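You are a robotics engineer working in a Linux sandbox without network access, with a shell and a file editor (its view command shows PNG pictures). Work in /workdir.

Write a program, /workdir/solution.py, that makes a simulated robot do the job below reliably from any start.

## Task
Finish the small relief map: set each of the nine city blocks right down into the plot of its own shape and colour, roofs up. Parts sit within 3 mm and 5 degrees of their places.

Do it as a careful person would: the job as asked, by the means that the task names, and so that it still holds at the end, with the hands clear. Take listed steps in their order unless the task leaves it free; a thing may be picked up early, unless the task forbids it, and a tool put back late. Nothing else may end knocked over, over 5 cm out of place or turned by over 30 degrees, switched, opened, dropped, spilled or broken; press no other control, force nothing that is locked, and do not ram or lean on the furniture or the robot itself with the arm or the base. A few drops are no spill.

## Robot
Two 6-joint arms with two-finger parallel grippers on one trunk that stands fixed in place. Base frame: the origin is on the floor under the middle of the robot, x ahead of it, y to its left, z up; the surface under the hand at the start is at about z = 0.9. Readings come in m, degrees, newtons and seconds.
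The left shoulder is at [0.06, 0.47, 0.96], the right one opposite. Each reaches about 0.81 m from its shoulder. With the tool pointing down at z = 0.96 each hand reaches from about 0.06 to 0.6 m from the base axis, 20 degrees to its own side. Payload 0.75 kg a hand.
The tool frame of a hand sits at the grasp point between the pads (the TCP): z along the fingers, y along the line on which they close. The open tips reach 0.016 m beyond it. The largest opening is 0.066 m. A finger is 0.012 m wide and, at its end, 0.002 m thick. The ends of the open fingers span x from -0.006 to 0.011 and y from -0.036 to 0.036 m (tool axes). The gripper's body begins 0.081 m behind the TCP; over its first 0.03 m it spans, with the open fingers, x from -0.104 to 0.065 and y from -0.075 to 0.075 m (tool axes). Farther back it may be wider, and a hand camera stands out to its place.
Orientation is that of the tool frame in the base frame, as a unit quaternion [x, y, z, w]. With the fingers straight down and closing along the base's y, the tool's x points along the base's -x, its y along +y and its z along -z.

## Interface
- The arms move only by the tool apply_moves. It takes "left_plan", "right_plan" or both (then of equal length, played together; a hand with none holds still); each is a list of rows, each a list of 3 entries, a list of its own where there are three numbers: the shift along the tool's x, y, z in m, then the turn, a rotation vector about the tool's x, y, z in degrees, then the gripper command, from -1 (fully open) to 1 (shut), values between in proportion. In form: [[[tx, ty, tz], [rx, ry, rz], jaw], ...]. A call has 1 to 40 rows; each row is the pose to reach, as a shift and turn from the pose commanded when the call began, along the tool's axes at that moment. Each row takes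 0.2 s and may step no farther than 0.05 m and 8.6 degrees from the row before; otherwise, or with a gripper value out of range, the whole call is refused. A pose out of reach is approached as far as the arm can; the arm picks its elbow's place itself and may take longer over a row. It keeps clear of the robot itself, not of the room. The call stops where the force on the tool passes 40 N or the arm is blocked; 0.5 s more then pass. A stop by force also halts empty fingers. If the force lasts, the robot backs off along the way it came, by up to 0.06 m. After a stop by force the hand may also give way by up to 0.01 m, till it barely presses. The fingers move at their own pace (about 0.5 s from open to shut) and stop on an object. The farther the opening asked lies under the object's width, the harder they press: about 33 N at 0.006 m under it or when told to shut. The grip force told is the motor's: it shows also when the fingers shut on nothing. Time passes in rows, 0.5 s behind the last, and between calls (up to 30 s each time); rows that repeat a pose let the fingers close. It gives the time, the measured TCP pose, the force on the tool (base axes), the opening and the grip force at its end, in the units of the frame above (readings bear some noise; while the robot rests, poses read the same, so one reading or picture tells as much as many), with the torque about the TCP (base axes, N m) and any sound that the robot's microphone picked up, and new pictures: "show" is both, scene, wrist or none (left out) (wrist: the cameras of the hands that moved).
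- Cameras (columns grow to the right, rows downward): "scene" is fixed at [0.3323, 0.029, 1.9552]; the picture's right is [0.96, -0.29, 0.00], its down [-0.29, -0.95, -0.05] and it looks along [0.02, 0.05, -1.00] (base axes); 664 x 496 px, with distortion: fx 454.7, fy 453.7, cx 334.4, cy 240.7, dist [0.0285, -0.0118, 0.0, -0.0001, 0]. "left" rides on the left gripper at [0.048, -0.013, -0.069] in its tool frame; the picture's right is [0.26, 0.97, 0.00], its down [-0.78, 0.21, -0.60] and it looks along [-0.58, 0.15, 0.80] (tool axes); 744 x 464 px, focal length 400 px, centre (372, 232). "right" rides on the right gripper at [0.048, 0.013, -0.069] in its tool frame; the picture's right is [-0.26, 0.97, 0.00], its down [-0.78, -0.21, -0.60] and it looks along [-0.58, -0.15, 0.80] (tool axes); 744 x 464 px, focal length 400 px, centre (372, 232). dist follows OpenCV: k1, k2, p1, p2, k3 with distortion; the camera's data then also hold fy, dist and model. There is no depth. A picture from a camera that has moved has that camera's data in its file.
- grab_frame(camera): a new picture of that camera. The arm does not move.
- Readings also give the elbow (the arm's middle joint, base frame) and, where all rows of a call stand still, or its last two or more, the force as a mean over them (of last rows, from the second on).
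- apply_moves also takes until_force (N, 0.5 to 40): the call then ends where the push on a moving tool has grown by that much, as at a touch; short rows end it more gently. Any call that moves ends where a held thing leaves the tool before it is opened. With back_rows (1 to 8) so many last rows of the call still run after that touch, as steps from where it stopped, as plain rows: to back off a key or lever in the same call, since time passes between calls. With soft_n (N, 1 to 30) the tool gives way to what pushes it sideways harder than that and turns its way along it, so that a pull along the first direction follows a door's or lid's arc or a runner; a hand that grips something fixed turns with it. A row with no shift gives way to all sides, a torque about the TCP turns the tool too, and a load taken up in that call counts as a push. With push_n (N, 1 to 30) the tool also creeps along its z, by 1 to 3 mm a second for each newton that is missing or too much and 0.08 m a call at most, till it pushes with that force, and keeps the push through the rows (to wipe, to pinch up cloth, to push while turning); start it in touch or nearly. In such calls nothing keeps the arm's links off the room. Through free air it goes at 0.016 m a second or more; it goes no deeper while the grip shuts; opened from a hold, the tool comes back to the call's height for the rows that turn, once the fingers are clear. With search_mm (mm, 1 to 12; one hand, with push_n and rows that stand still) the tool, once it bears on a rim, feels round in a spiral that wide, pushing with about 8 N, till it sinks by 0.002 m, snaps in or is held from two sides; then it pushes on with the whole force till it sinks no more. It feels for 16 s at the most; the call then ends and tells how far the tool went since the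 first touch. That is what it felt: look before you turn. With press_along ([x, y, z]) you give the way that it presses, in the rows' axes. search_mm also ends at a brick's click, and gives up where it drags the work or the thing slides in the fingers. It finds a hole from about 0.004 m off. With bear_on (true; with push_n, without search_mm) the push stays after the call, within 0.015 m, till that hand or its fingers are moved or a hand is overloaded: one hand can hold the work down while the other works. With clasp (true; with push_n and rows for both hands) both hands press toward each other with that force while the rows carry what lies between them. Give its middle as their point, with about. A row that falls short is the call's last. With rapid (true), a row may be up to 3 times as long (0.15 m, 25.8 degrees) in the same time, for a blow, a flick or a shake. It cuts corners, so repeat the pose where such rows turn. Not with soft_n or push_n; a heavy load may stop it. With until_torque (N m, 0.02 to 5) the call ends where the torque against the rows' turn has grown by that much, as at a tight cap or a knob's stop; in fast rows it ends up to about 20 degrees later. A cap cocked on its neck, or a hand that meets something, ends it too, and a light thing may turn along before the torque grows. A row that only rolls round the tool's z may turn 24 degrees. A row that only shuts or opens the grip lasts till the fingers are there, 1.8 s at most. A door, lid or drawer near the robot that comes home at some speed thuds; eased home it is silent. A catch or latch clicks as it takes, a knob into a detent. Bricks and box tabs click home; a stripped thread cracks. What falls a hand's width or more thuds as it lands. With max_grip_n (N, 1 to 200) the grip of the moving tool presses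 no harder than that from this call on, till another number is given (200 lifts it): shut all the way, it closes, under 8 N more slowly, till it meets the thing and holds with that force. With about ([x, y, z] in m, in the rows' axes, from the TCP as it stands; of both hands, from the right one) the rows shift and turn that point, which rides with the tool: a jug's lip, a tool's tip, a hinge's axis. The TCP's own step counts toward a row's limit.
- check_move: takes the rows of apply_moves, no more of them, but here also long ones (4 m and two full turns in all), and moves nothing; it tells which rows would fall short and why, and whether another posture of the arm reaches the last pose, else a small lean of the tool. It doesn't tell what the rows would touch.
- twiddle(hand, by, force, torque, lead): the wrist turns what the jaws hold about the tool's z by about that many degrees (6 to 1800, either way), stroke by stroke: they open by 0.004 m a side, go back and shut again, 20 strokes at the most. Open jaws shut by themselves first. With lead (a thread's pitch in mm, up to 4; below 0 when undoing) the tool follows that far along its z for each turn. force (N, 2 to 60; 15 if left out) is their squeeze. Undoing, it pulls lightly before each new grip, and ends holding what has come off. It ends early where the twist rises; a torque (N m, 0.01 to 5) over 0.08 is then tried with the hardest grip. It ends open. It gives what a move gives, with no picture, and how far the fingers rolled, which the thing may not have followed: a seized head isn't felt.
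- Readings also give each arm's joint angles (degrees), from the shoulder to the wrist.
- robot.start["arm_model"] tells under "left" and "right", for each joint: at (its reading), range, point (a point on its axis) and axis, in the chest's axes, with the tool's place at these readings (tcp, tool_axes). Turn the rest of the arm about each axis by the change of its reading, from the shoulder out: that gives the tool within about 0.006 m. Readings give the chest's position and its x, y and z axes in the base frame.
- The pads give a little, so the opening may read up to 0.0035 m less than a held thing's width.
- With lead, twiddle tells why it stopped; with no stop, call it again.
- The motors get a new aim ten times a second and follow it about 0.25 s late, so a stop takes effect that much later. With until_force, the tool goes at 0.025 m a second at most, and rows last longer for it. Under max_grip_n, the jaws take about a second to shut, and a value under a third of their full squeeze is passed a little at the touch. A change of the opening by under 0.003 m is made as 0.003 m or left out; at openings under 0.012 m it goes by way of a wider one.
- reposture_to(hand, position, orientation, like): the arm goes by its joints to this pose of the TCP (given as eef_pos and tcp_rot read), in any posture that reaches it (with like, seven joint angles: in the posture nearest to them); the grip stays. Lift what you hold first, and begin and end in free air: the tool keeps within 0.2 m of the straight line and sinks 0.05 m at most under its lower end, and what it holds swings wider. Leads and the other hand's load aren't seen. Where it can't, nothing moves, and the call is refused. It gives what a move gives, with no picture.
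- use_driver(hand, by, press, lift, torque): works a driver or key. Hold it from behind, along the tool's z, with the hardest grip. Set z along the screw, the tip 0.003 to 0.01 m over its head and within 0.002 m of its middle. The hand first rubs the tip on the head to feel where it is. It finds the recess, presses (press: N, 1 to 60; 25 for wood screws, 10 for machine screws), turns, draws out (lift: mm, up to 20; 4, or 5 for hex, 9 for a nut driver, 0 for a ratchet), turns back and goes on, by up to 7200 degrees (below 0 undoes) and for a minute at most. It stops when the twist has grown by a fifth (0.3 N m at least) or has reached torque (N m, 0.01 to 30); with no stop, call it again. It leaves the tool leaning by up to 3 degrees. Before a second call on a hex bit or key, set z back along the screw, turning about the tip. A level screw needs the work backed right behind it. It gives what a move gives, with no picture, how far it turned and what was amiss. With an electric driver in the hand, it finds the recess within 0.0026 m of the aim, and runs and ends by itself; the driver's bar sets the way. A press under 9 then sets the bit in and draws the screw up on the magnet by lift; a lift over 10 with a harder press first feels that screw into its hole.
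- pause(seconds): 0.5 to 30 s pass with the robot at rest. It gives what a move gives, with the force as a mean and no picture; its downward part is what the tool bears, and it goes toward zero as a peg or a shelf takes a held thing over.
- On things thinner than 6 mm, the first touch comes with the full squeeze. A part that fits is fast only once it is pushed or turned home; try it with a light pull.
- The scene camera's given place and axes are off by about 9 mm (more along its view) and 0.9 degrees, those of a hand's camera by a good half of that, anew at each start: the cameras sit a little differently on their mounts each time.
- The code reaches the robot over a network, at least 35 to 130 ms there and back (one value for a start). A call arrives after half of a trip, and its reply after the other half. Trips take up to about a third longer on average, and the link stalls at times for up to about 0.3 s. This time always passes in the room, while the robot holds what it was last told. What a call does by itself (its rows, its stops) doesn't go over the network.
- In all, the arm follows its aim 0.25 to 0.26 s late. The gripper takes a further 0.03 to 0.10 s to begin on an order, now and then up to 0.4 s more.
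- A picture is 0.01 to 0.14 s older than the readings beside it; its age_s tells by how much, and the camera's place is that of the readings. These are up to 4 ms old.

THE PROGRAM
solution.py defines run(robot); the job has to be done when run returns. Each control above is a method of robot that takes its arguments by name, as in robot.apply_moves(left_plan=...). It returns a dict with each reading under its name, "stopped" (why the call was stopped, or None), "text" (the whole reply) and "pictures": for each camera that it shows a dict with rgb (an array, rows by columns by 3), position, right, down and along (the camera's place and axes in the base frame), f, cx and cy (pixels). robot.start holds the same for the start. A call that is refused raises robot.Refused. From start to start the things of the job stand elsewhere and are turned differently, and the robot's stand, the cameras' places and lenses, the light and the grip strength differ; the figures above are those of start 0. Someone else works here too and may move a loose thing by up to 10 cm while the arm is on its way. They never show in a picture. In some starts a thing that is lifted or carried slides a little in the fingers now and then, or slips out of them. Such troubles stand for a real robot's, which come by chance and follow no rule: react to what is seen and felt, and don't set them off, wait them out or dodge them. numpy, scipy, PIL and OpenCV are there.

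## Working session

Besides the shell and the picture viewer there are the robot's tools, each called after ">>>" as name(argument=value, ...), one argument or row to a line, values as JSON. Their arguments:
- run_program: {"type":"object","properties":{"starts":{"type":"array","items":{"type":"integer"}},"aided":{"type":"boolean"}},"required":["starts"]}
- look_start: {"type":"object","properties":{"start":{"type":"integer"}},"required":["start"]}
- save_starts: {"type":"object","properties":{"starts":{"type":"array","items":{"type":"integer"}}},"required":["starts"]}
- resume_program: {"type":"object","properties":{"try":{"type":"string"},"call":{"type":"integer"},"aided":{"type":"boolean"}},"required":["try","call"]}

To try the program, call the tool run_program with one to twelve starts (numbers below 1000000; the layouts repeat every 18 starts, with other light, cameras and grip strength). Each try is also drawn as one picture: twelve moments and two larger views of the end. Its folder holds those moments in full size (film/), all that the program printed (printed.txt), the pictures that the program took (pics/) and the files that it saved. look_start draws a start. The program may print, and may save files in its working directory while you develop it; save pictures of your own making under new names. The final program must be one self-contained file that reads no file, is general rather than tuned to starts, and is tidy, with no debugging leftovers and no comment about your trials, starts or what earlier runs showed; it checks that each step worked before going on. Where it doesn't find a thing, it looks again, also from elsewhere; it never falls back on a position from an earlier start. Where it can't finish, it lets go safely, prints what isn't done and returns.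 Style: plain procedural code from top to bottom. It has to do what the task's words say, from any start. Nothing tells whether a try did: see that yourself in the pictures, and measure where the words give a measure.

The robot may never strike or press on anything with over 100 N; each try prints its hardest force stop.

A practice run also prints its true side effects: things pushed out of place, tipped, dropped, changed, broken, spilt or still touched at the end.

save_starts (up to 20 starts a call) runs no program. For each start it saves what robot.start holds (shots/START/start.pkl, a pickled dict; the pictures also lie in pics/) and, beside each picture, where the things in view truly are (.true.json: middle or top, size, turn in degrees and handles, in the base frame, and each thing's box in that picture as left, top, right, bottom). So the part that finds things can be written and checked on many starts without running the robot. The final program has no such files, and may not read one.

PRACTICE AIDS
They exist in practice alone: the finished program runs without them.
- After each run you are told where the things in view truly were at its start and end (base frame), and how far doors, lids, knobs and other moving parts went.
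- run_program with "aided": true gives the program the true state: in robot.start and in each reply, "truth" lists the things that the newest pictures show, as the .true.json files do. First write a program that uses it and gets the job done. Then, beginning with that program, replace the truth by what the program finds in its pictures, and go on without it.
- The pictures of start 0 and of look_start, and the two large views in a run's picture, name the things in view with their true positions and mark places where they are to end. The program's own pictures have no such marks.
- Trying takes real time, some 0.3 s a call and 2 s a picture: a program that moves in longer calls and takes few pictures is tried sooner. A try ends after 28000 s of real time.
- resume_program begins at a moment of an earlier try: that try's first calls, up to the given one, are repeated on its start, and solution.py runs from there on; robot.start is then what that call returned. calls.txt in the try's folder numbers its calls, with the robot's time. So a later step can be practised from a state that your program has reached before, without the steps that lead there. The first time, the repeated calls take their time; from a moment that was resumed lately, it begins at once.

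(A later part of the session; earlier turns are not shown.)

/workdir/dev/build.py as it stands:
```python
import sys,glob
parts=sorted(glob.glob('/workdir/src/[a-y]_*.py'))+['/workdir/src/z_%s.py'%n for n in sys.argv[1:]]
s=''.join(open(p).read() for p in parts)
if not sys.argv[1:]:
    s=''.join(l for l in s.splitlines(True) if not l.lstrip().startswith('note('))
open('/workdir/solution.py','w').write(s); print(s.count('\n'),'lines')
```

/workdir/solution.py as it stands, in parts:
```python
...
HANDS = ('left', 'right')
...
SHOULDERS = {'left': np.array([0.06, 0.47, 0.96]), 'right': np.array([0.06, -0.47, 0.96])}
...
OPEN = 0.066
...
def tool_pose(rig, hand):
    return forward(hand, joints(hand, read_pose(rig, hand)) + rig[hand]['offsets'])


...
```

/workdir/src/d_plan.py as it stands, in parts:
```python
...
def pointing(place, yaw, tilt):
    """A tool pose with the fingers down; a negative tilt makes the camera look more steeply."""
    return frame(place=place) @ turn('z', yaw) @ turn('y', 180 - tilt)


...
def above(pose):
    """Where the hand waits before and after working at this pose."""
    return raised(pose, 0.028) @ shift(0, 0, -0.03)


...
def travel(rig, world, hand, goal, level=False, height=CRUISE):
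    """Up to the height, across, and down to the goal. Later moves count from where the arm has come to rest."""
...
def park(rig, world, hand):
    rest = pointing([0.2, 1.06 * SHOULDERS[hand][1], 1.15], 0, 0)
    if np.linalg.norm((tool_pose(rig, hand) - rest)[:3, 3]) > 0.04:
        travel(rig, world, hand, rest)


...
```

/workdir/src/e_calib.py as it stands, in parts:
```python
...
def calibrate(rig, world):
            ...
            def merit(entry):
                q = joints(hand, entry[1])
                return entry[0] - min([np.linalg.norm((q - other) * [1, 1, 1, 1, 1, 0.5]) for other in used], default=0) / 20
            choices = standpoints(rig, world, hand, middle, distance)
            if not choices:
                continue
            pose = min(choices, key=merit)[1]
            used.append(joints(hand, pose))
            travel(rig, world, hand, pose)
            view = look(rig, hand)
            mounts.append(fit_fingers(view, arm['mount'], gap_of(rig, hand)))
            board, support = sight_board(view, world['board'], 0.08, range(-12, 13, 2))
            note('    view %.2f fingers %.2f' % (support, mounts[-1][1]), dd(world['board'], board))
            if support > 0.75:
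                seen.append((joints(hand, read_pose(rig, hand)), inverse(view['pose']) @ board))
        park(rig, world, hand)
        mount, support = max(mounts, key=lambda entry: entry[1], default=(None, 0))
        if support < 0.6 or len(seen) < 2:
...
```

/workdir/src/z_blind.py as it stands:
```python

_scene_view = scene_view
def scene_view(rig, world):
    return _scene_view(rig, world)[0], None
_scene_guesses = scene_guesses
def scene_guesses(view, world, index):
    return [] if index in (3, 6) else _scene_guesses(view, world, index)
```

```bash
cd /workdir && grep -n "round\|calibration" runs/020_*/notes.txt | cut -c1-200; grep -n -B12 -A8 '!!' runs/020_start31/notes.txt | grep -v "hunt . -1" | cut -c1-260
```

```text
runs/020_start31/notes.txt:2:[5]     round 0.99 [ 0.36 -0.1   0.92] [ 0.37 -0.12  0.91] 8.470122478669575
runs/020_start31/notes.txt:16:[33] calibration {'left': array([ 0.59,  0.17, -0.38, -1.42, -0.06,  1.38,  0.22,  0.36,  0.07]), 'right': array([ 2.  ,  0.6 , -0.47, -4.92, -1.23,  2.97,  0.1 ,  0.26, 
runs/020_start32/notes.txt:2:[5]     round 1.00 [ 0.36 -0.1   0.92] [ 0.45 -0.05  0.89] -87.65562329721112
runs/020_start32/notes.txt:32:[43]     round 0.99 [ 0.36 -0.1   0.92] [ 0.45 -0.05  0.89] -87.60569572188771
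runs/020_start32/notes.txt:49:[74] calibration {'left': array([-0.06,  0.19, -0.78, -0.33,  0.41, -0.71,  0.03, -0.08, -0.02]), 'right': array([ 0.67,  0.15, -0.18, -2.28,  0.38,  0.68,  0.04,  0.05, 
1-[3] scene board 0.92 [-122.56 -112.93   -1.23    0.      0.24    5.62]
2-[5]     round 0.99 [ 0.36 -0.1   0.92] [ 0.37 -0.12  0.91] 8.470122478669575
3:[6]    !! stopped in row 35 (left hand): the arm was blocked (hand on the other arm); the commanded pose is now the measured one ['the right wrist leant on something, up to 31 N', 'stops so far: 1', 'stopped in row 35 (left hand): the arm was blocked (hand o
4-[7]     view 0.73 fingers 0.85 [14.22  8.81 18.48  0.14 -0.38 -1.15]
5-[11]     view 0.70 fingers 0.47 [15.56 11.73 14.51  1.13 -0.1  -1.54]
6-[14]     view 1.00 fingers 0.99 [ 8.1  13.18 17.18  0.1  -1.27 -1.03]
7-[16]     view 0.98 fingers 0.70 [18.06 11.32 13.51  1.81 -0.33 -1.34]
8-[19]     view 0.50 fingers 0.23 [10.39  8.98 20.45 -0.47 -0.62 -1.48]
9:[20]    !! stopped in row 7 (left hand): the force on the tool passed its limit at 40 N (the readings are from after the stop) (hand on the other arm); the commanded pose is now the measured one ['stops so far: 2, the hardest at 40 N', 'stopped in row 7 (lef
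10:[21]    !! stopped in row 10 (right hand): the force on the tool passed its limit at 40 N (the readings are from after the stop) (hand on the other arm); the commanded pose is now the measured one ['stops so far: 3, the hardest at 40 N', 'stopped in row 10 
11-[22]     view 0.99 fingers 0.95 [ 0.25 -0.48  4.15  1.82  4.32 -0.36]
12-[24]     view 0.99 fingers 0.81 [-2.21  1.65  4.96  2.08  3.34 -1.73]
13-[26]     view 0.90 fingers 0.92 [ 2.04 11.35  9.99  3.93  3.02  0.25]
14-[29]     view 0.99 fingers 0.89 [-2.61  5.05 12.95  3.74  4.42 -0.47]
15-[32]     view 0.91 fingers 0.85 [ 6.2   8.53 16.1   3.97  0.91 -1.17]
16-[33] calibration {'left': array([ 0.59,  0.17, -0.38, -1.42, -0.06,  1.38,  0.22,  0.36,  0.07]), 'right': array([ 2.  ,  0.6 , -0.47, -4.92, -1.23,  2.97,  0.1 ,  0.26,  0.12])} 0.6736925967124052 7
17-[35] scene board 0.92 [-24.96   3.34  -1.02   0.02   0.24  -0.75]
18-[35]   scene block 8 1.54 [ 0.3 -0.3] -157.3447802842978
```

View /workdir/runs/020_start31/film.png

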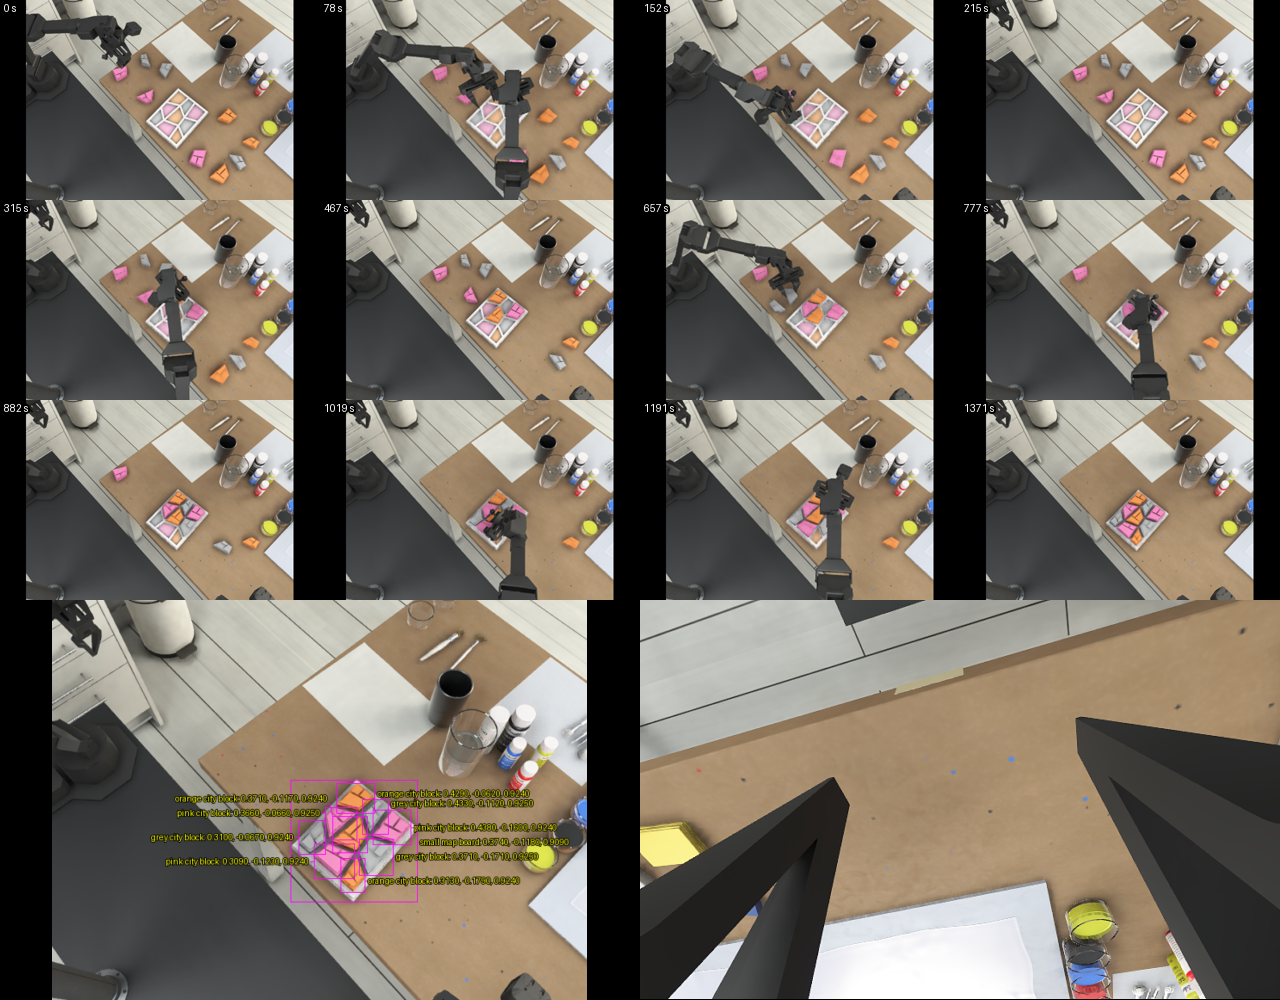

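```bash
cd /workdir && sed -n 1,52p runs/020_start32/notes.txt | cut -c1-230; grep -n "park(" src/*.py
```

```text
[3] scene board 0.94 [-25.38 -66.42 -21.    -0.53   0.02 -87.56]
[5]     round 1.00 [ 0.36 -0.1   0.92] [ 0.45 -0.05  0.89] -87.65562329721112
[7]     view 0.97 fingers 0.99 [-0.64  2.8  -9.11  0.52  0.61 -0.26]
[8]    !! None []
[9]    !! None []
[10]     view 0.98 fingers 0.92 [ 0.54  2.39 -9.27  0.49  0.65 -0.25]
[14]     view 0.98 fingers 0.88 [-3.44  3.67 -8.92  0.29  0.22  0.02]
[16]    !! None []
[17]    !! None []
[18]     view 0.98 fingers 0.95 [ 4.61  5.16 -6.91  0.26  0.82 -0.16]
[19]    !! None []
[20]    !! None []
[21]     view 0.98 fingers 0.98 [ 4.75  5.13 -7.09  0.19  0.79 -0.24]
[22]    !! None []
[23]    !! None []
[24]    !! None []
[25]    !! None []
[26]     view 0.12 fingers 0.36 [ 74.03 -84.15   8.8    0.45   0.51  -3.09]
[27]    !! stopped in row 7 (right hand): the arm was blocked (hand on the other arm); the commanded pose is now the measured one ['stops so far: 1', 'stopped in row 7 (right hand): the arm was blocked (hand on the other arm); the
[28]     view 0.31 fingers 0.36 [ -3.12  -0.27 -13.74  -2.28   0.27   0.16]
[29]    !! stopped in row 9 (right hand): the arm was blocked (hand on the other arm); the commanded pose is now the measured one ['stops so far: 2', 'stopped in row 9 (right hand): the arm was blocked (hand on the other arm); the
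[30]     view 0.82 fingers 0.51 [ -5.19  -0.33 -13.57  -2.15   1.19   0.4 ]
[31]    !! None ['stops so far: 2']
[32]    !! None ['stops so far: 2']
[33]     view 0.20 fingers 0.27 [18.3   0.91 -7.45  0.63 -0.84 -0.2 ]
[34]    !! None ['stops so far: 2']
[35]    !! None ['stops so far: 2']
[36]     view 0.21 fingers 0.29 [17.41  1.31 -7.86  0.8  -0.26  0.03]
[37]    !! None ['stops so far: 2']
[38]    !! None ['stops so far: 2']
[41] scene board 0.94 [ 13.96   5.48 -21.03  -0.36  -0.32   0.09]
[43]     round 0.99 [ 0.36 -0.1   0.92] [ 0.45 -0.05  0.89] -87.60569572188771
[44]    !! None ['stops so far: 2']
[45]    !! None ['stops so far: 2']
[46]     view 0.97 fingers 0.98 [-1.59  5.26 -2.47  0.49  0.72 -0.7 ]
[47]    !! None ['stops so far: 2']
[48]    !! None ['stops so far: 2']
[49]     view 0.97 fingers 0.99 [-1.36  5.29 -2.86  0.44  0.67 -0.73]
[50]    !! None ['stops so far: 2']
[51]    !! None ['stops so far: 2']
[52]     view 0.97 fingers 0.99 [-1.24  5.81 -2.67  0.51  0.63 -0.57]
[54]     view 1.00 fingers 0.98 [-0.9   5.97 -1.82  0.44  0.55 -0.56]
[58]     view 0.97 fingers 0.89 [-0.72  5.63 -1.85  0.28  0.31 -0.29]
[62]     view 0.93 fingers 1.00 [ -4.86  -2.32 -10.05  -1.74   1.01   0.32]
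[65]     view 0.98 fingers 1.00 [-5.58  1.78  1.76 -0.38  2.36 -0.21]
[67]     view 0.98 fingers 0.99 [-6.66 -0.22 -5.3  -1.44  1.95  0.66]
[69]     view 0.99 fingers 1.00 [ -0.5    1.93 -10.99  -2.25   0.92   0.26]
[72]     view 1.00 fingers 0.90 [-6.75 -0.61 -3.44 -1.05  1.71  0.3 ]
[74] calibration {'left': array([-0.06,  0.19, -0.78, -0.33,  0.41, -0.71,  0.03, -0.08, -0.02]), 'right': array([ 0.67,  0.15, -0.18, -2.28,  0.38,  0.68,  0.04,  0.05,  0.02])} 1.1615110777302151 10
[75] scene board 0.94 [ 12.51   1.51 -21.31  -0.36  -0.32   0.11]
[75]   scene block 8 1.54 [ 0.37 -0.24] 81.95303554965776
[75]   scene block 4 1.51 [ 0.38 -0.36] -11.407560387167754
src/d_plan.py:233:def park(rig, world, hand):
src/e_calib.py:68:        park(rig, world, hand)
src/f_see.py:109:        park(rig, world, hand)
src/f_see.py:197:    park(rig, world, HANDS[1 - HANDS.index(hand)])
src/g_work.py:48:    park(rig, world, HANDS[1 - HANDS.index(hand)])
src/g_work.py:307:        park(rig, world, hand)
src/z_exp1.py:35:    for hand in HANDS: park(rig, world, hand)
src/z_exp1.py:49:        if last and last != hand: park(rig, world, last)
src/z_exp1.py:103:    park(rig, world, last)
```

```bash
cd /workdir && python - <<'E'
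import re
def sub(f,a,b):
    s=open(f).read(); assert s.count(a)==1,(f,a,s.count(a)); open(f,'w').write(s.replace(a,b))
sub('src/d_plan.py','''def park(rig, world, hand):
    rest = pointing([0.2, 1.06 * SHOULDERS[hand][1], 1.15], 0, 0)
    if np.linalg.norm((tool_pose(rig, hand) - rest)[:3, 3]) > 0.04:
        travel(rig, world, hand, rest)
''','''def park(rig, world, hand):
    """Take a hand out of the way. Returns whether it got there."""
    rest = pointing([0.2, 1.06 * SHOULDERS[hand][1], 1.15], 0, 0)
    for _ in range(3):
        if np.linalg.norm((tool_pose(rig, hand) - rest)[:3, 3]) < 0.04:
            return True
        travel(rig, world, hand, rest)
    return np.linalg.norm((tool_pose(rig, hand) - rest)[:3, 3]) < 0.1


def approach(rig, world, hand, goal):
    """Bring the open hand to the goal, once the other one is out of the way."""
    if park(rig, world, HANDS[1 - HANDS.index(hand)]):
        rig[hand]['opening'] = OPEN
        travel(rig, world, hand, goal)
''')
sub('src/e_calib.py','''            travel(rig, world, hand, pose)
''','''            approach(rig, world, hand, pose)
''')
sub('src/e_calib.py','''        park(rig, world, hand)
''','')
sub('src/f_see.py','''    park(rig, world, HANDS[1 - HANDS.index(hand)])
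    rig[hand]['opening'] = OPEN
    travel(rig, world, hand, pose)
''','''    approach(rig, world, hand, pose)
''')
sub('src/g_work.py','''    park(rig, world, HANDS[1 - HANDS.index(hand)])
    rig[hand]['opening'], guess = OPEN, world['loose'][index]
    travel(rig, world, hand, above(guess @ grasp['pose']))
''','''    guess = world['loose'][index]
    approach(rig, world, hand, above(guess @ grasp['pose']))
''')
E
python dev/build.py dev blind; sed -n '/^def calibrate/,/^# ---/p' solution.py
```

```text
1600 lines
def calibrate(rig, world):
    """Each hand looks at the board from several sides. Returns whether the views agree."""
    sightings = []
    for hand in HANDS:
        arm, used, mounts, seen = rig[hand], [], [], []
        middle = world['board'][:3, 3] + 0.04 * unit(SHOULDERS[hand] - world['board'][:3, 3])
        for distance in (0.3, 0.2, 0.26, 0.2, 0.24):
            def merit(entry):
                q = joints(hand, entry[1])
                return entry[0] - min([np.linalg.norm((q - other) * [1, 1, 1, 1, 1, 0.5]) for other in used], default=0) / 20
            choices = standpoints(rig, world, hand, middle, distance)
            if not choices:
                continue
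            pose = min(choices, key=merit)[1]
            used.append(joints(hand, pose))
            approach(rig, world, hand, pose)
            view = look(rig, hand)
            mounts.append(fit_fingers(view, arm['mount'], gap_of(rig, hand)))
            board, support = sight_board(view, world['board'], 0.08, range(-12, 13, 2))
            note('    view %.2f fingers %.2f' % (support, mounts[-1][1]), dd(world['board'], board))
            if support > 0.75:
                seen.append((joints(hand, read_pose(rig, hand)), inverse(view['pose']) @ board))
        mount, support = max(mounts, key=lambda entry: entry[1], default=(None, 0))
        if support < 0.6 or len(seen) < 2:
            return False
        arm['mount'] = mount
        sightings += [(hand, q, mount @ board) for q, board in seen]
    found, board, worst = solve_offsets(sightings, world['board'])
    note('calibration', found, worst, len(sightings))
    if worst > 5:
        return False
    for hand in HANDS:
        rig[hand].update(offsets=found[hand][:6], mount=about_tips(found[hand][6:]) @ rig[hand]['mount'])
    world['board'] = board
    return True


# ---------------------------------------------------------------- finding things
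```

>>> run_program(
  starts=[31,32],
)

```text
start 31: the program ran to its end; ended at 1493 s after 586 calls; force stops 0; side effects: none; picture: runs/021_start31/film.png
truly, at the start (base frame, m): small map board middle [0.379, -0.112, 0.909], turned 5.0 degrees; orange city block middle [0.526, -0.397, 0.912], turned 103.0 degrees; grey city block middle [0.501, 0.099, 0.913], turned 21.0 degrees; pink city block middle [0.324, -0.293, 0.912], turned -157.0 degrees; pink city block middle [0.333, 0.217, 0.912], turned -116.0 degrees; orange city block middle [0.34, -0.403, 0.912], turned 2.0 degrees; grey city block middle [0.462, 0.194, 0.913], turned 59.0 degrees; grey city block middle [0.431, -0.411, 0.912], turned 78.0 degrees; pink city block middle [0.344, 0.046, 0.913], turned 169.0 degrees; orange city block middle [0.535, -0.26, 0.912], turned 0.0 degrees; test sheet middle [0.66, 0.11, 0.9], its own corners [[0.56, 0.262, 0.9], [0.55, -0.035, 0.9], [0.76, -0.042, 0.9], [0.77, 0.255, 0.902]], 100% lying open; yellow paint dish middle [0.631, -0.412, 0.918], turned 70.0 degrees
truly, at the end (base frame, m): small map board middle [0.382, -0.11, 0.909], turned 4.0 degrees; orange city block middle [0.32, -0.17, 0.924], turned 4.0 degrees; grey city block middle [0.377, -0.164, 0.925], turned 4.0 degrees; pink city block middle [0.444, -0.155, 0.924], turned 4.0 degrees; pink city block middle [0.317, -0.114, 0.924], turned 4.0 degrees; orange city block middle [0.379, -0.109, 0.924], turned 4.0 degrees; grey city block middle [0.441, -0.107, 0.925], turned 4.0 degrees; grey city block middle [0.318, -0.059, 0.924], turned 5.0 degrees; pink city block middle [0.375, -0.059, 0.925], turned 4.0 degrees; orange city block middle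 [0.438, -0.056, 0.924], turned 4.0 degrees
All nine blocks sit in their plots.

start 32: the program ran to its end; ended at 1227 s after 468 calls; force stops 0; side effects: none; picture: runs/021_start32/film.png
truly, at the start (base frame, m): small map board middle [0.453, -0.052, 0.909], turned -88.0 degrees; orange city block middle [0.579, -0.313, 0.912], turned 97.0 degrees; grey city block middle [0.495, 0.158, 0.913], turned -10.0 degrees; pink city block middle [0.372, -0.227, 0.912], turned 82.0 degrees; pink city block middle [0.357, 0.204, 0.912], turned 89.0 degrees; orange city block middle [0.388, -0.342, 0.912], turned -12.0 degrees; grey city block middle [0.491, 0.249, 0.913], turned -122.0 degrees; grey city block middle [0.521, -0.418, 0.912], turned 98.0 degrees; pink city block middle [0.374, 0.118, 0.913], turned 171.0 degrees; orange city block middle [0.467, -0.247, 0.912], turned -19.0 degrees
truly, at the end (base frame, m): small map board middle [0.455, -0.05, 0.909], turned -90.0 degrees; orange city block middle [0.399, 0.016, 0.924], turned -90.0 degrees; grey city block middle [0.401, -0.042, 0.925], turned -90.0 degrees; pink city block middle [0.406, -0.11, 0.924], turned -90.0 degrees; pink city block middle [0.456, 0.016, 0.924], turned -89.0 degrees; orange city block middle [0.455, -0.046, 0.924], turned -90.0 degrees; grey city block middle [0.454, -0.109, 0.925], turned -90.0 degrees; grey city block middle [0.51, 0.011, 0.924], turned -90.0 degrees; pink city block middle [0.506, -0.048, 0.925], turned -90.0 degrees; orange city block middle [0.505, -0.111, 0.924], turned -90.0 degrees
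All nine blocks sit in their plots.
```

```bash
cd /workdir && python dev/summ.py 021 | cut -c1-330 | awk 'length>56 || /#####/'; grep -c '!!' runs/021_*/notes.txt; grep -h '!!' runs/021_*/notes.txt | cut -c1-160 | head; grep -h "calibration" runs/016_*/notes.txt runs/021_*/notes.txt | awk '{print $(NF-1), $NF}' | tr '\n' ';'; echo; grep -h "fingers" runs/016_*/notes.txt | awk '{print $3}' | sort -n | head -8 | tr '\n' ' '
```

```text
##### 021_start31
 <sb 0.92> <5 round 0.99 [ 0.36 -0.1   0.92] [ 0.37 -0.12  0.91] 8.437532185386512> calib 1.0228973311126375 1 <sb 0.93> <sb 0.93>
 [37] b8 r plot 0.0: <39 block [8.0, 0.32, 0.82, 11.97, 1.41, 0.05, 0.08, 0.76]> <41 hunt 4 0.89 L0> <41 hunt 8 0.92 L1> <sb 0.93>
 [43] b2 r plot 0.2: <45 block [2.0, 0.25, -11.7, 11.17, 0.11, 0.07, 0.03, 2.41]> <47 hunt 2 0.95 L1> <sb 0.93>
 [159] b1 r plot 1.8: <161 block [1.0, 0.39, -5.83, -5.33, 1.51, -0.32, 0.13, 0.52]> <164 hunt 1 0.97 L0> <sb 0.80>
 [220] b5 l STOP 4.0: <222 block [5.0, 0.28, -9.45, -12.29, -0.22, 0.07, 0.06, -16.29]> <224 hunt 3 0.97 L1> <224 hunt 5 0.98 L0> <sb 0.80>
 [244] b7 l STOP 4.4: <246 block [7.0, 0.32, 1.93, -11.35, 0.79, 0.02, -0.05, 1.35]> <249 hunt 7 0.96 L2> <sb 0.80>
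 [267] b7 r plot 0.2: c0 a i s s s d <305 block [7.0, 0.78, -0.76, -0.81, 0.32, -0.57, -0.05, -0.53]> R <sb 0.76>
 [307] b0 r STOP 6.8: <309 block [0.0, 0.29, 11.41, -12.09, 0.03, -0.03, 0.05, -14.84]> <311 hunt 0 0.94 L0> <sb 0.76>
 [372] b0 r STOP 12.8: <378 width [56.2, 47.5]> putdown <sb 0.76>
 [461] b3 r plot 10.7: c2 a i s s s d d R <sb 0.70> <sb 0.71> <511 FALLEN [6.0, 0.5, 0.33, -0.17, 0.94, 88.0]> <514 FALLEN [6.0, 0.71, 0.32, -0.18, 0.92, 180.0]> <518 FALLEN [6.0, 0.39, 0.63, -0.03, 0.94, 89.0]> <520 FALLEN [6.0, 0.47, 0.66, -0.16, 0.94, 91.0]> <525 FALLEN [6.0, 0.65, 0.32, -0.2, 0.94, 174.0]> <527 FALLEN [6.0, 
##### 021_start32
 <sb 0.94> <5 round 1.00 [ 0.36 -0.1   0.92] [ 0.45 -0.05  0.89] -87.65562329721112> calib 0.9408103530332557 1 <sb 0.94> <sb 0.94>
 [36] b8 r plot 0.0: <38 block [8.0, 0.55, 13.51, -3.33, -0.62, 0.43, 0.03, 0.09]> <40 hunt 2 0.89 L0> <40 hunt 8 0.88 L0> <sb 0.94>
 [71] b4 r plot 1.2: <73 block [4.0, 0.23, 1.26, -0.33, 0.05, 0.02, 0.06, 2.02]> <75 hunt 2 0.9 L0> <75 hunt 4 0.97 L1> <sb 0.88>
 [118] b7 l plot 2.9: <120 block [7.0, 0.31, 1.61, 1.4, 0.51, -0.12, 0.09, 0.15]> <122 hunt 5 0.98 L0> <122 hunt 7 0.99 L0> <sb 0.82>
 [168] b7 l plot 4.9: c0 a i s d R <sb 0.76> <199 hunt 1 0.98 L0> <199 hunt 3 0.95 L0> <sb 0.76>
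 [330] b0 r STOP 6.8: <332 block [0.0, 0.56, 13.89, -5.54, -1.99, -0.22, 0.02, -0.64]> <335 hunt 0 0.95 L1> <sb 0.75>
 [355] b0 l plot 1.8: c3 a i s s d d R <sb 0.76> <sb 0.76> <404 FALLEN [6.0, 0.59, 0.29, -0.1, 0.92, 82.0]> <407 FALLEN [6.0, 0.52, 0.29, -0.1, 0.92, 91.0]> <412 FALLEN [6.0, 0.47, 0.56, -0.01, 0.94, 91.0]> <414 FALLEN [6.0, 0.36, 0.51, -0.16, 0.92, 90.0]> <419 FALLEN [6.0, 0.57, 0.28, -0.19, 0.92, 165.0]> <421 FALLEN [6.0, 0.52
runs/021_start31/notes.txt:0
runs/021_start32/notes.txt:0
0.8049153333020143 10;0.6984190424283443 10;0.854056371918932 10;1.3044771567712616 10;0.4546007957739875 10;1.1649076343736575 10;0.7928567386423283 10;0.7079444261520925 10;0.7681489476357538 10;1.3878144803003363 10;1.0092404336745076 10;1.0145655319208913 10;1.0228973311126375 10;0.9408103530332557 10;
0.84 0.86 0.87 0.88 0.89 0.89 0.89 0.89 
```

```bash
cd /workdir && cat src/z_stress.py; grep -n -A14 "^\[259\] ===" runs/016_start25/notes.txt | cut -c1-200
```

```text
exec_marker = None
RNG = [None]
FAULTS = []
_insert, _travel, _pick_up = insert, travel, pick_up
LOAD = [None]
COUNT = [0]
def pick_up(rig, world, hand, index, grasp):
    if RNG[0] is None:
        RNG[0] = np.random.default_rng(int(abs(rig['robot'].start['left_eef_pos'][0]) * 1e4) + int(rig['robot'].start['pictures']['scene']['f'] * 10))
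        kinds = ['dropboard', 'dropboard', 'dropboard', 'perch', 'board', 'toss']
        RNG[0].shuffle(kinds)
        FAULTS.extend(zip(sorted(RNG[0].choice(9, 5, replace=False)), kinds))
    LOAD[0] = _pick_up(rig, world, hand, index, grasp)
    if LOAD[0] and due(world, 'board'):
        a = RNG[0].uniform(0, 6.28)
        world['board'] = shift(0.08 * math.cos(a), 0.08 * math.sin(a), 0) @ world['board'] @ turn('z', RNG[0].uniform(-15, 15))
    if LOAD[0] and lean(LOAD[0]['origin']) < 5 and due(world, 'toss'):
        place = LOAD[0]['origin'][:3, 3] * [1, 1, 0] + [0, 0, 1.0]
        poses = [pointing(place, yaw, 70) for yaw in range(0, 360, 15)]
        _travel(rig, world, hand, min(poses, key=lambda p: strain(rig, hand, p)), True)
        set_opening(rig, hand, OPEN)
        set_opening(rig, hand, 0)
    return LOAD[0]
def due(world, kind):
    if FAULTS and FAULTS[0][0] <= len(world['seated']) and FAULTS[0][1] == kind:
        note('FAULT', FAULTS.pop(0)[1])
        return True
def insert(rig, world, load, corner):
    hand = load['hand']
    if due(world, 'perch'):
        a, r = RNG[0].uniform(0, 6.28), RNG[0].uniform(0.002, 0.006)
        pose = load['seat'] @ shift(r * math.cos(a), r * math.sin(a), DEPTH + 0.002) @ turn('z', RNG[0].uniform(-3, 3))
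        go(rig, hand, [raised(pose, 0.015) @ inverse(load['held'])])
        bring(rig, load, pose, [0, 1, 2, 3], 0.001, 0.001, 5)
        return True
    if due(world, 'dropboard'):
        go(rig, hand, [shift(*RNG[0].uniform(-0.03, 0.03, 2), 0) @ aim_of(rig, hand)])
        set_opening(rig, hand, OPEN)
        set_opening(rig, hand, 0)
        return False
    return _insert(rig, world, load, corner)
def travel(rig, world, hand, goal, level=False, **kw):
    if level and due(world, 'droptravel'):
        start = aim_of(rig, hand)
        part = RNG[0].uniform(0.3, 0.7)
        _travel(rig, world, hand, frame(start[:3, :3], start[:3, 3] * (1 - part) + goal[:3, 3] * part), level)
        set_opening(rig, hand, OPEN)
        set_opening(rig, hand, 0)
    return _travel(rig, world, hand, goal, level, **kw)
217:[259] === block 3 right True 1.8 [0.57 0.  ] seated [0, 1, 2, 4, 6, 7, 8]
218-[262]     block 3 0.98 [-0.74 -1.54  0.84 -0.13 -0.08  0.16]
219-[262]    lead [ 0.35  0.05 -0.39 -0.02  0.14 -0.04]
220-[266]    at grasp [ 0.11  0.8  -0.22 -0.24  0.25 -0.06] 0.016
221-[267]    width 52.1 49.7
222-[269]     held 0.94 [ 0.69  0.36 -0.4   0.33 -0.38  0.44]
223-[270]    !! stopped in row 10 (right hand): the held thing left the tool; the commanded pose is now the measured one ['stopped in row 10 (right hand): the held thing left the tool; the commanded p
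224-[271]   LOST 3 [ 0.34 -0.08  0.99]
225-[274]     board 0.94 [ 0.93  0.09  0.27 -0.01  0.14 -0.1 ]
226-[274]     hunt 3 0.94 (array([ 0.32, -0.01,  0.9 ]), 0)
227-[274]     hunt 5 -1.00 None
228-[276] scene board 0.79 [ 0.08 -0.97 -3.24  0.01  0.31  0.28]
229-[276] === block 3 right True 0.8 [0.17 0.  ] seated [0, 1, 2, 4, 6, 7, 8]
230-[278]     block 3 0.90 [ 0.41 -1.45  0.25  0.28 -0.13  0.34]
231-[278]    lead [ 0.   0.1  0.  -0.  -0.  -0. ]
```

```bash
cd /workdir && python dev/build.py dev && cp solution.py dev/sol_v7.py && python dev/build.py dev stress
```

```text
1593 lines
1642 lines
```

>>> run_program(
  starts=[9,2,34,35,23,37],
)

```text
start 9: the program ran to its end; ended at 1649 s after 711 calls; force stops 1, the hardest at 40 N; side effects: none; picture: runs/022_start9/film.png
truly, at the start (base frame, m): small map board middle [0.452, 0.038, 0.909], turned -89.0 degrees; orange city block middle [0.647, -0.162, 0.912], turned 71.0 degrees; grey city block middle [0.546, 0.232, 0.913], turned -1.0 degrees; pink city block middle [0.426, -0.136, 0.912], turned -159.0 degrees; pink city block middle [0.416, 0.33, 0.912], turned 84.0 degrees; orange city block middle [0.425, -0.237, 0.912], turned -7.0 degrees; grey city block middle [0.531, 0.318, 0.913], turned 65.0 degrees; grey city block middle [0.522, -0.275, 0.912], turned 67.0 degrees; pink city block middle [0.42, 0.222, 0.913], turned 41.0 degrees; orange city block middle [0.597, -0.065, 0.912], turned -6.0 degrees
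truly, at the end (base frame, m): small map board middle [0.458, 0.031, 0.909], turned -91.0 degrees; orange city block middle [0.404, 0.1, 0.924], turned -91.0 degrees; grey city block middle [0.405, 0.041, 0.925], turned -91.0 degrees; pink city block middle [0.409, -0.026, 0.924], turned -91.0 degrees; pink city block middle [0.461, 0.097, 0.924], turned -92.0 degrees; orange city block middle [0.459, 0.035, 0.924], turned -91.0 degrees; grey city block middle [0.456, -0.029, 0.925], turned -91.0 degrees; grey city block middle [0.516, 0.089, 0.924], turned -91.0 degrees; pink city block middle [0.511, 0.033, 0.925], turned -91.0 degrees; orange city block middle [0.507, -0.031, 0.924], turned -91.0 degrees
All nine blocks sit in their plots.

start 2: the program ran to its end; ended at 1063 s after 484 calls; force stops 0; side effects: none; picture: runs/022_start2/film.png
truly, at the start (base frame, m): small map board middle [0.401, -0.159, 0.909], turned -91.0 degrees; orange city block middle [0.481, -0.477, 0.912], turned 102.0 degrees; grey city block middle [0.493, 0.023, 0.913], turned -31.0 degrees; pink city block middle [0.328, -0.343, 0.912], turned -165.0 degrees; pink city block middle [0.318, 0.15, 0.912], turned -7.0 degrees; orange city block middle [0.314, -0.443, 0.912], turned -1.0 degrees; grey city block middle [0.469, 0.121, 0.913], turned 147.0 degrees; grey city block middle [0.406, -0.443, 0.912], turned 93.0 degrees; pink city block middle [0.311, 0.037, 0.913], turned -99.0 degrees; orange city block middle [0.473, -0.342, 0.912], turned 8.0 degrees; water glass middle [0.674, -0.195, 0.98], turned -90.0 degrees
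truly, at the end (base frame, m): small map board middle [0.403, -0.16, 0.909], turned -92.0 degrees; orange city block middle [0.349, -0.092, 0.924], turned -92.0 degrees; grey city block middle [0.35, -0.151, 0.925], turned -92.0 degrees; pink city block middle [0.352, -0.217, 0.924], turned -92.0 degrees; pink city block middle [0.405, -0.095, 0.924], turned -92.0 degrees; orange city block middle [0.404, -0.157, 0.924], turned -92.0 degrees; grey city block middle [0.4, -0.219, 0.925], turned -92.0 degrees; grey city block middle [0.461, -0.102, 0.924], turned -92.0 degrees; pink city block middle [0.455, -0.159, 0.925], turned -92.0 degrees; orange city block middle [0.451, -0.221, 0.924], turned -92.0 degrees
All nine blocks sit in their plots.

start 34: the program ran to its end; ended at 2944 s after 903 calls; force stops 5, the hardest at 52 N; side effects: none; picture: runs/022_start34/film.png
truly, at the start (base frame, m): small map board middle [0.428, -0.062, 0.909], turned -97.0 degrees; orange city block middle [0.559, -0.259, 0.912], turned 109.0 degrees; grey city block middle [0.469, 0.119, 0.913], turned 0.0 degrees; pink city block middle [0.303, -0.234, 0.912], turned -87.0 degrees; pink city block middle [0.328, 0.222, 0.912], turned 92.0 degrees; orange city block middle [0.328, -0.385, 0.912], turned 3.0 degrees; grey city block middle [0.428, 0.229, 0.913], turned -134.0 degrees; grey city block middle [0.431, -0.38, 0.912], turned 75.0 degrees; pink city block middle [0.346, 0.132, 0.913], turned -15.0 degrees; orange city block middle [0.404, -0.24, 0.912], turned -5.0 degrees; test sheet middle [0.66, 0.16, 0.9], its own corners [[0.56, 0.312, 0.9], [0.55, 0.015, 0.9], [0.76, 0.008, 0.9], [0.77, 0.304, 0.902]], 100% lying open; water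 glass middle [0.674, -0.095, 0.98], turned -90.0 degrees
truly, at the end (base frame, m): small map board middle [0.428, -0.061, 0.909], turned -97.0 degrees; orange city block middle [0.381, 0.011, 0.924], turned -97.0 degrees; grey city block middle [0.376, -0.047, 0.925], turned -97.0 degrees; pink city block middle [0.373, -0.114, 0.924], turned -97.0 degrees; pink city block middle [0.437, 0.004, 0.924], turned -97.0 degrees; orange city block middle [0.429, -0.058, 0.924], turned -97.0 degrees; grey city block middle [0.421, -0.12, 0.925], turned -97.0 degrees; grey city block middle [0.491, -0.008, 0.924], turned -97.0 degrees; pink city block middle [0.48, -0.065, 0.925], turned -97.0 degrees; orange city block middle [0.471, -0.127, 0.924], turned -97.0 degrees
All nine blocks sit in their plots.

start 35: the program ran to its end; ended at 1139 s after 515 calls; force stops 0; side effects: none; picture: runs/022_start35/film.png
truly, at the start (base frame, m): small map board middle [0.398, -0.094, 0.909], turned -101.0 degrees; orange city block middle [0.529, -0.401, 0.912], turned 105.0 degrees; grey city block middle [0.516, 0.071, 0.913], turned 5.0 degrees; pink city block middle [0.363, -0.292, 0.912], turned -147.0 degrees; pink city block middle [0.405, 0.182, 0.912], turned 80.0 degrees; orange city block middle [0.366, -0.405, 0.912], turned 1.0 degrees; grey city block middle [0.569, 0.158, 0.913], turned 100.0 degrees; grey city block middle [0.502, -0.272, 0.912], turned 104.0 degrees; pink city block middle [0.368, 0.104, 0.913], turned -177.0 degrees; orange city block middle [0.592, -0.207, 0.912], turned 35.0 degrees
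truly, at the end (base frame, m): small map board middle [0.397, -0.091, 0.909], turned -102.0 degrees; orange city block middle [0.356, -0.014, 0.924], turned -102.0 degrees; grey city block middle [0.347, -0.072, 0.925], turned -102.0 degrees; pink city block middle [0.338, -0.138, 0.924], turned -102.0 degrees; pink city block middle [0.411, -0.026, 0.924], turned -101.0 degrees; orange city block middle [0.398, -0.088, 0.924], turned -102.0 degrees; grey city block middle [0.385, -0.149, 0.925], turned -102.0 degrees; grey city block middle [0.465, -0.044, 0.924], turned -102.0 degrees; pink city block middle [0.448, -0.098, 0.925], turned -102.0 degrees; orange city block middle [0.434, -0.16, 0.924], turned -102.0 degrees
All nine blocks sit in their plots.

start 23: the program ran to its end; ended at 1025 s after 493 calls; force stops 0; side effects: none; picture: runs/022_start23/film.png
truly, at the start (base frame, m): small map board middle [0.438, -0.046, 0.909], turned -95.0 degrees; orange city block middle [0.591, -0.262, 0.912], turned 124.0 degrees; grey city block middle [0.448, 0.135, 0.913], turned 21.0 degrees; pink city block middle [0.323, -0.219, 0.912], turned -154.0 degrees; pink city block middle [0.356, 0.234, 0.912], turned 101.0 degrees; orange city block middle [0.329, -0.342, 0.912], turned 5.0 degrees; grey city block middle [0.466, 0.255, 0.913], turned 116.0 degrees; grey city block middle [0.424, -0.312, 0.912], turned 69.0 degrees; pink city block middle [0.333, 0.141, 0.913], turned 167.0 degrees; orange city block middle [0.431, -0.209, 0.912], turned 14.0 degrees; yellow paint dish middle [0.631, -0.362, 0.918], turned 70.0 degrees; test sheet middle [0.66, 0.16, 0.9], its own corners [[0.56, 0.312, 0.9], [0.55, 0.015, 0.9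], [0.76, 0.008, 0.9], [0.77, 0.305, 0.902]], 100% lying open
truly, at the end (base frame, m): small map board middle [0.435, -0.042, 0.909], turned -95.0 degrees; orange city block middle [0.386, 0.029, 0.924], turned -95.0 degrees; grey city block middle [0.383, -0.03, 0.925], turned -95.0 degrees; pink city block middle [0.381, -0.097, 0.924], turned -95.0 degrees; pink city block middle [0.442, 0.024, 0.924], turned -95.0 degrees; orange city block middle [0.436, -0.039, 0.924], turned -95.0 degrees; grey city block middle [0.429, -0.101, 0.925], turned -95.0 degrees; grey city block middle [0.497, 0.012, 0.924], turned -95.0 degrees; pink city block middle [0.487, -0.045, 0.925], turned -95.0 degrees; orange city block middle [0.48, -0.107, 0.924], turned -95.0 degrees
All nine blocks sit in their plots.

start 37: the program ran to its end; ended at 1133 s after 563 calls; force stops 0; side effects: none; picture: runs/022_start37/film.png
truly, at the start (base frame, m): small map board middle [0.447, -0.104, 0.909], turned 10.0 degrees; orange city block middle [0.617, -0.274, 0.912], turned 96.0 degrees; grey city block middle [0.524, 0.078, 0.913], turned -146.0 degrees; pink city block middle [0.388, -0.278, 0.912], turned -152.0 degrees; pink city block middle [0.392, 0.186, 0.912], turned 64.0 degrees; orange city block middle [0.363, -0.418, 0.912], turned -7.0 degrees; grey city block middle [0.522, 0.207, 0.913], turned -19.0 degrees; grey city block middle [0.463, -0.407, 0.912], turned 78.0 degrees; pink city block middle [0.368, 0.044, 0.913], turned -179.0 degrees; orange city block middle [0.51, -0.261, 0.912], turned -16.0 degrees; test sheet middle [0.71, 0.11, 0.9], its own corners [[0.61, 0.262, 0.9], [0.6, -0.035, 0.9], [0.81, -0.042, 0.9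], [0.82, 0.254, 0.902]], 100% lying open
truly, at the end (base frame, m): small map board middle [0.446, -0.104, 0.909], turned 9.0 degrees; orange city block middle [0.389, -0.17, 0.924], turned 9.0 degrees; grey city block middle [0.447, -0.158, 0.925], turned 9.0 degrees; pink city block middle [0.512, -0.143, 0.924], turned 9.0 degrees; pink city block middle [0.381, -0.113, 0.924], turned 9.0 degrees; orange city block middle [0.443, -0.104, 0.924], turned 9.0 degrees; grey city block middle [0.505, -0.096, 0.925], turned 9.0 degrees; grey city block middle [0.379, -0.058, 0.924], turned 9.0 degrees; pink city block middle [0.435, -0.054, 0.925], turned 9.0 degrees; orange city block middle [0.498, -0.045, 0.924], turned 9.0 degrees
All nine blocks sit in their plots.
```

```bash
cd /workdir; python dev/summ.py 022_start34 | cut -c1-300 | awk 'length>56 || /#####/' | head -50; python dev/summ.py 022_start9 | cut -c1-300 | awk 'length>56 || /#####/' | head -30; grep -h '!!' runs/022_start34/notes.txt runs/022_start9/notes.txt | cut -c1-190
```

```text
##### 022_start34
 <sb 0.99> calib 0.46142738912582915  <sb 0.99> <31 scene block 4 1.07 [ 0.33 -0.38] 2.55918>
 [50] b2 r plot 0.0: <58 FAULT board> <61 board [0.14, -11.83, -15.76, 0.05, 0.0, -0.01, -4.25]> <61 board [0.84, -35.56, 72.76, 0.1, -0.01, -0.02, 8.86]> c3 a i s d R
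 [147] b7 l plot 0.7: <160 held [0.89, 4.71, 0.39, -0.26, -0.08, 3.06, -0.22]> c0 <160 FAULT dropboard> <164 LOST 7 [ 0.41 -0.04  1.02]> <167 hunt 7 0.94 L24> <sb 0.80>
 [243] b0 r plot 1.4: c2 <255 FAULT dropboard> <259 LOST 0 [ 0.48 -0.05  1.  ]> <262 hunt 0 0.92 L24> <sb 0.77>
 [264] b0 r plot 1.6: SLIP <277 LOST 0 [ 0.49 -0.08  1.  ]> <283 FALLEN [0.0, 0.73, 0.5, -0.02, 0.92, 179.0]> <286 FALLEN [0.0, 0.76, 0.5, -0.08, 0.95, 90.0]> <sb 0.78> <288 scene block 0 0.58 [ 0.43 -0.13] 85.0688> <293 FALLEN [0.0, 0.59, 0.42, -0.11, 0.92, 179.0]> <296 FALLEN [0.0, 0.57, 0.43, -0.
 [372] b1 r plot 0.3: <382 held [0.9, 4.35, 0.47, -6.8, -0.4, -13.36, 0.47]> c0~ a <392 held [0.88, 1.03, -1.58, 3.19, -5.82, -3.0, -0.71]> a~ a putdown <399 held [0.84, 0.16, 1.75, -2.86, 5.6, -0.3, 0.38]> <sb 0.79>
 [407] b1 r plot 0.6: c0 a <428 held [0.86, 0.6, -0.31, 3.78, -0.79, -0.03, 0.36]> a <429 !! stopped in row 2 (right hand): the force on the tool passed its limit at 40 N (the readings are from after > <431 held [0.86, 0.12, -0.03, 2.94, 0.02, -0.09, -0.19]> a c1 <438 held [0.86, 1.67, 0.0, -0.26, -
 [459] b1 r plot 1.2: c0 a <475 !! stopped in row 2 (right hand): the force on the tool passed its limit at 40 N (the readings are from after > a a c1~ a <489 held [0.86, 0.72, -0.17, 5.27, -0.21, -4.28, 0.38]> a <490 !! stopped in row 2 (right hand): the force on the tool passed its limit at 40 N (
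 [505] b1 r plot 1.4: c1 a~ a <524 !! stopped in row 2 (right hand): the force on the tool passed its limit at 40 N (the readings are from after >~ a c0 <535 held [0.86, -3.16, -0.27, 5.42, 0.07, 24.54, 0.78]> a putdown <sb 0.77>
 [547] b1 r plot 1.6: <557 held [0.88, 3.25, -0.4, 0.11, -0.8, 1.25, -0.15]> c1 <562 held [0.84, -2.83, -0.02, 1.39, -0.02, 10.85, 0.27]> a c0 <572 held [0.84, -4.72, 0.36, 2.99, 2.11, 22.08, 1.28]> a putdown <sb 0.77>
 [584] b1 r plot 1.7: c1 <600 held [0.81, 0.63, -0.14, 1.2, 0.31, 13.27, 0.6]> a putdown <603 held [0.78, 5.55, -0.24, -0.81, -0.06, 1.92, -0.52]> <sb 0.76>
 [611] b1 r plot 3.3: c1 <627 held [0.81, -3.65, 0.33, 3.01, 1.23, 14.52, 0.1]> a c1 <639 h0.41> <642 h0.61> putdown <644 held [0.72, -3.83, 0.45, 4.97, 1.59, 25.38, -0.87]> putdown <646 h0.67> <sb 0.75>
 [688] b0 r STOP 6.2: <690 block [0.0, 0.3, -1.67, -4.37, 0.09, 0.02, -0.03, -0.51]> <695 FALLEN [0.0, 0.43, 0.56, -0.43, 0.95, 90.0]> <697 FALLEN [0.0, 0.43, 0.62, -0.49, 0.94, 173.0]> <sb 0.74> <700 scene block 0 -0.08 [0.36 0.37] -89.4722>
 [700] b0 l plot 3.4: <702 block [0.0, 0.25, -12.1, -4.73, -0.15, -0.04, 0.01, -5.1]> <707 FALLEN [0.0, 0.65, 0.42, 0.36, 0.92, 83.0]> <709 FALLEN [0.0, 0.55, 0.42, 0.34, 0.94, 171.0]> <sb 0.73> <711 scene block 0 -0.15 [0.36 0.41] -89.4457>
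 [711] b0 l plot 4.8: <713 block [0.0, 0.29, -12.23, -5.38, -0.12, -0.13, 0.04, -3.66]> <718 FALLEN [0.0, 0.57, 0.42, 0.36, 0.92, 178.0]> <721 FALLEN [0.0, 0.47, 0.27, 0.42, 0.92, 170.0]> <sb 0.73> <723 scene block 0 -0.29 [ 0.22 -0.52] 68.317>
 [723] b0 r plot 1.5: <725 block [0.0, 0.2, 7.78, 5.15, 0.13, -0.01, -0.02, 16.35]> <729 FALLEN [0.0, 0.53, 0.18, -0.54, 0.92, 176.0]> <731 FALLEN [0.0, 0.52, 0.18, -0.47, 0.92, 93.0]> <sb 0.73> <sb 0.74> <739 FALLEN [0.0, 0.56, 0.38, -0.18, 0.94, 172.0]> <742 FALLEN [0.0, 0.49, 0.42, -0.12, 0.94, 9
 [797] b0 r plot 2.0: c0 <808 FAULT dropboard> <812 LOST 0 [ 0.52 -0.06  1.01]> <817 FALLEN [0.0, 0.97, 0.57, -0.05, 0.92, 177.0]> <sb 0.77>
 [819] b0 r STOP 33.0: putdown(L78) <840 FALLEN [0.0, 0.86, 0.45, -0.28, 0.93, 90.0]>
##### 022_start9
 [30] b3 l plot 0.0: c1 <41 FAULT dropboard> <45 LOST 3 [0.45 0.11 1.02]> <48 hunt 1 0.97 L0> <48 hunt 3 0.97 L6> <sb 0.94>
 [111] b8 r plot 0.2: c3 <123 FAULT dropboard> <127 LOST 8 [ 0.43 -0.02  1.02]> <130 hunt 8 0.94 L1> <sb 0.80>
 [220] b4 r plot 3.4: <231 FAULT board> putdown <sb 0.77>
 [244] b4 r plot 3.4: c2 a i s s s d d <309 !! stopped in row 2 (right hand): the force on the tool passed its limit at 40 N (the readings are from after > R
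 [311] b0 r STOP 6.1: <318 FAULT toss> <322 LOST 0 [ 0.53 -0.28  1.01]> <327 FALLEN [0.0, 0.97, 0.47, -0.3, 0.92, 177.0]> <sb 0.76> <331 hunt 6 0.95 L1> <sb 0.76>
 [355] b6 l plot 2.8: c2 a i s d d R <396 hunt 2 0.92 L0>
 [421] b2 r plot 1.6: c1 a i s s d R![0.2, 1.78, 2.86, 7.39, -0.4, 0.46]
 [525] b0 r STOP 19.4:~ putdown(L72) <551 FALLEN [0.0, 0.86, 0.39, -0.3, 0.92, 90.0]>
 [551] b0 r STOP 11.8: <554 block [0.0, 0.84, 1.13, -12.65, 2.15, -27.27, -3.75, -0.46]> <558 width [0.0, 55.5]> <565 FALLEN [0.0, 0.9, 0.39, -0.25, 0.92, 90.0]> <sb 0.75>
 [567] b0 r STOP 12.0: <573 width [61.2, 55.5]> <575 held [0.8, -2.53, 0.96, -1.03, 0.2, 4.12, 0.32]> putdown(L4) <584 hunt 0 0.9 L1>
 [601] b0 l plot 2.1: c2 <615 FAULT dropboard> <619 LOST 0 [0.56 0.12 1.01]> <624 FALLEN [0.0, 0.95, 0.6, 0.1, 0.92, 177.0]> <sb 0.75>
 [626] b0 l STOP 28.4: putdown(L79) <636 held [0.81, 4.52, -0.09, 8.67, -0.39, -13.92, -0.13]> putdown(L66) <651 FALLEN [0.0, 0.88, 0.45, 0.27, 0.93, 90.0]>
[276]    !! stopped in row 5 (right hand): the held thing left the tool; the commanded pose is now the measured one ['stopped in row 5 (right hand): the held thing left the tool; the command
[429]    !! stopped in row 2 (right hand): the force on the tool passed its limit at 40 N (the readings are from after the stop); the commanded pose is now the measured one ['stops so far: 1
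[442]    !! stopped in row 2 (right hand): the force on the tool passed its limit at 52 N (the readings are from after the stop); the commanded pose is now the measured one ['stops so far: 2
[475]    !! stopped in row 2 (right hand): the force on the tool passed its limit at 40 N (the readings are from after the stop); the commanded pose is now the measured one ['stops so far: 3
[490]    !! stopped in row 2 (right hand): the force on the tool passed its limit at 40 N (the readings are from after the stop); the commanded pose is now the measured one ['stops so far: 4
[524]    !! stopped in row 2 (right hand): the force on the tool passed its limit at 40 N (the readings are from after the stop); the commanded pose is now the measured one ['stops so far: 5
[309]    !! stopped in row 2 (right hand): the force on the tool passed its limit at 40 N (the readings are from after the stop); the commanded pose is now the measured one ['stops so far: 1
```

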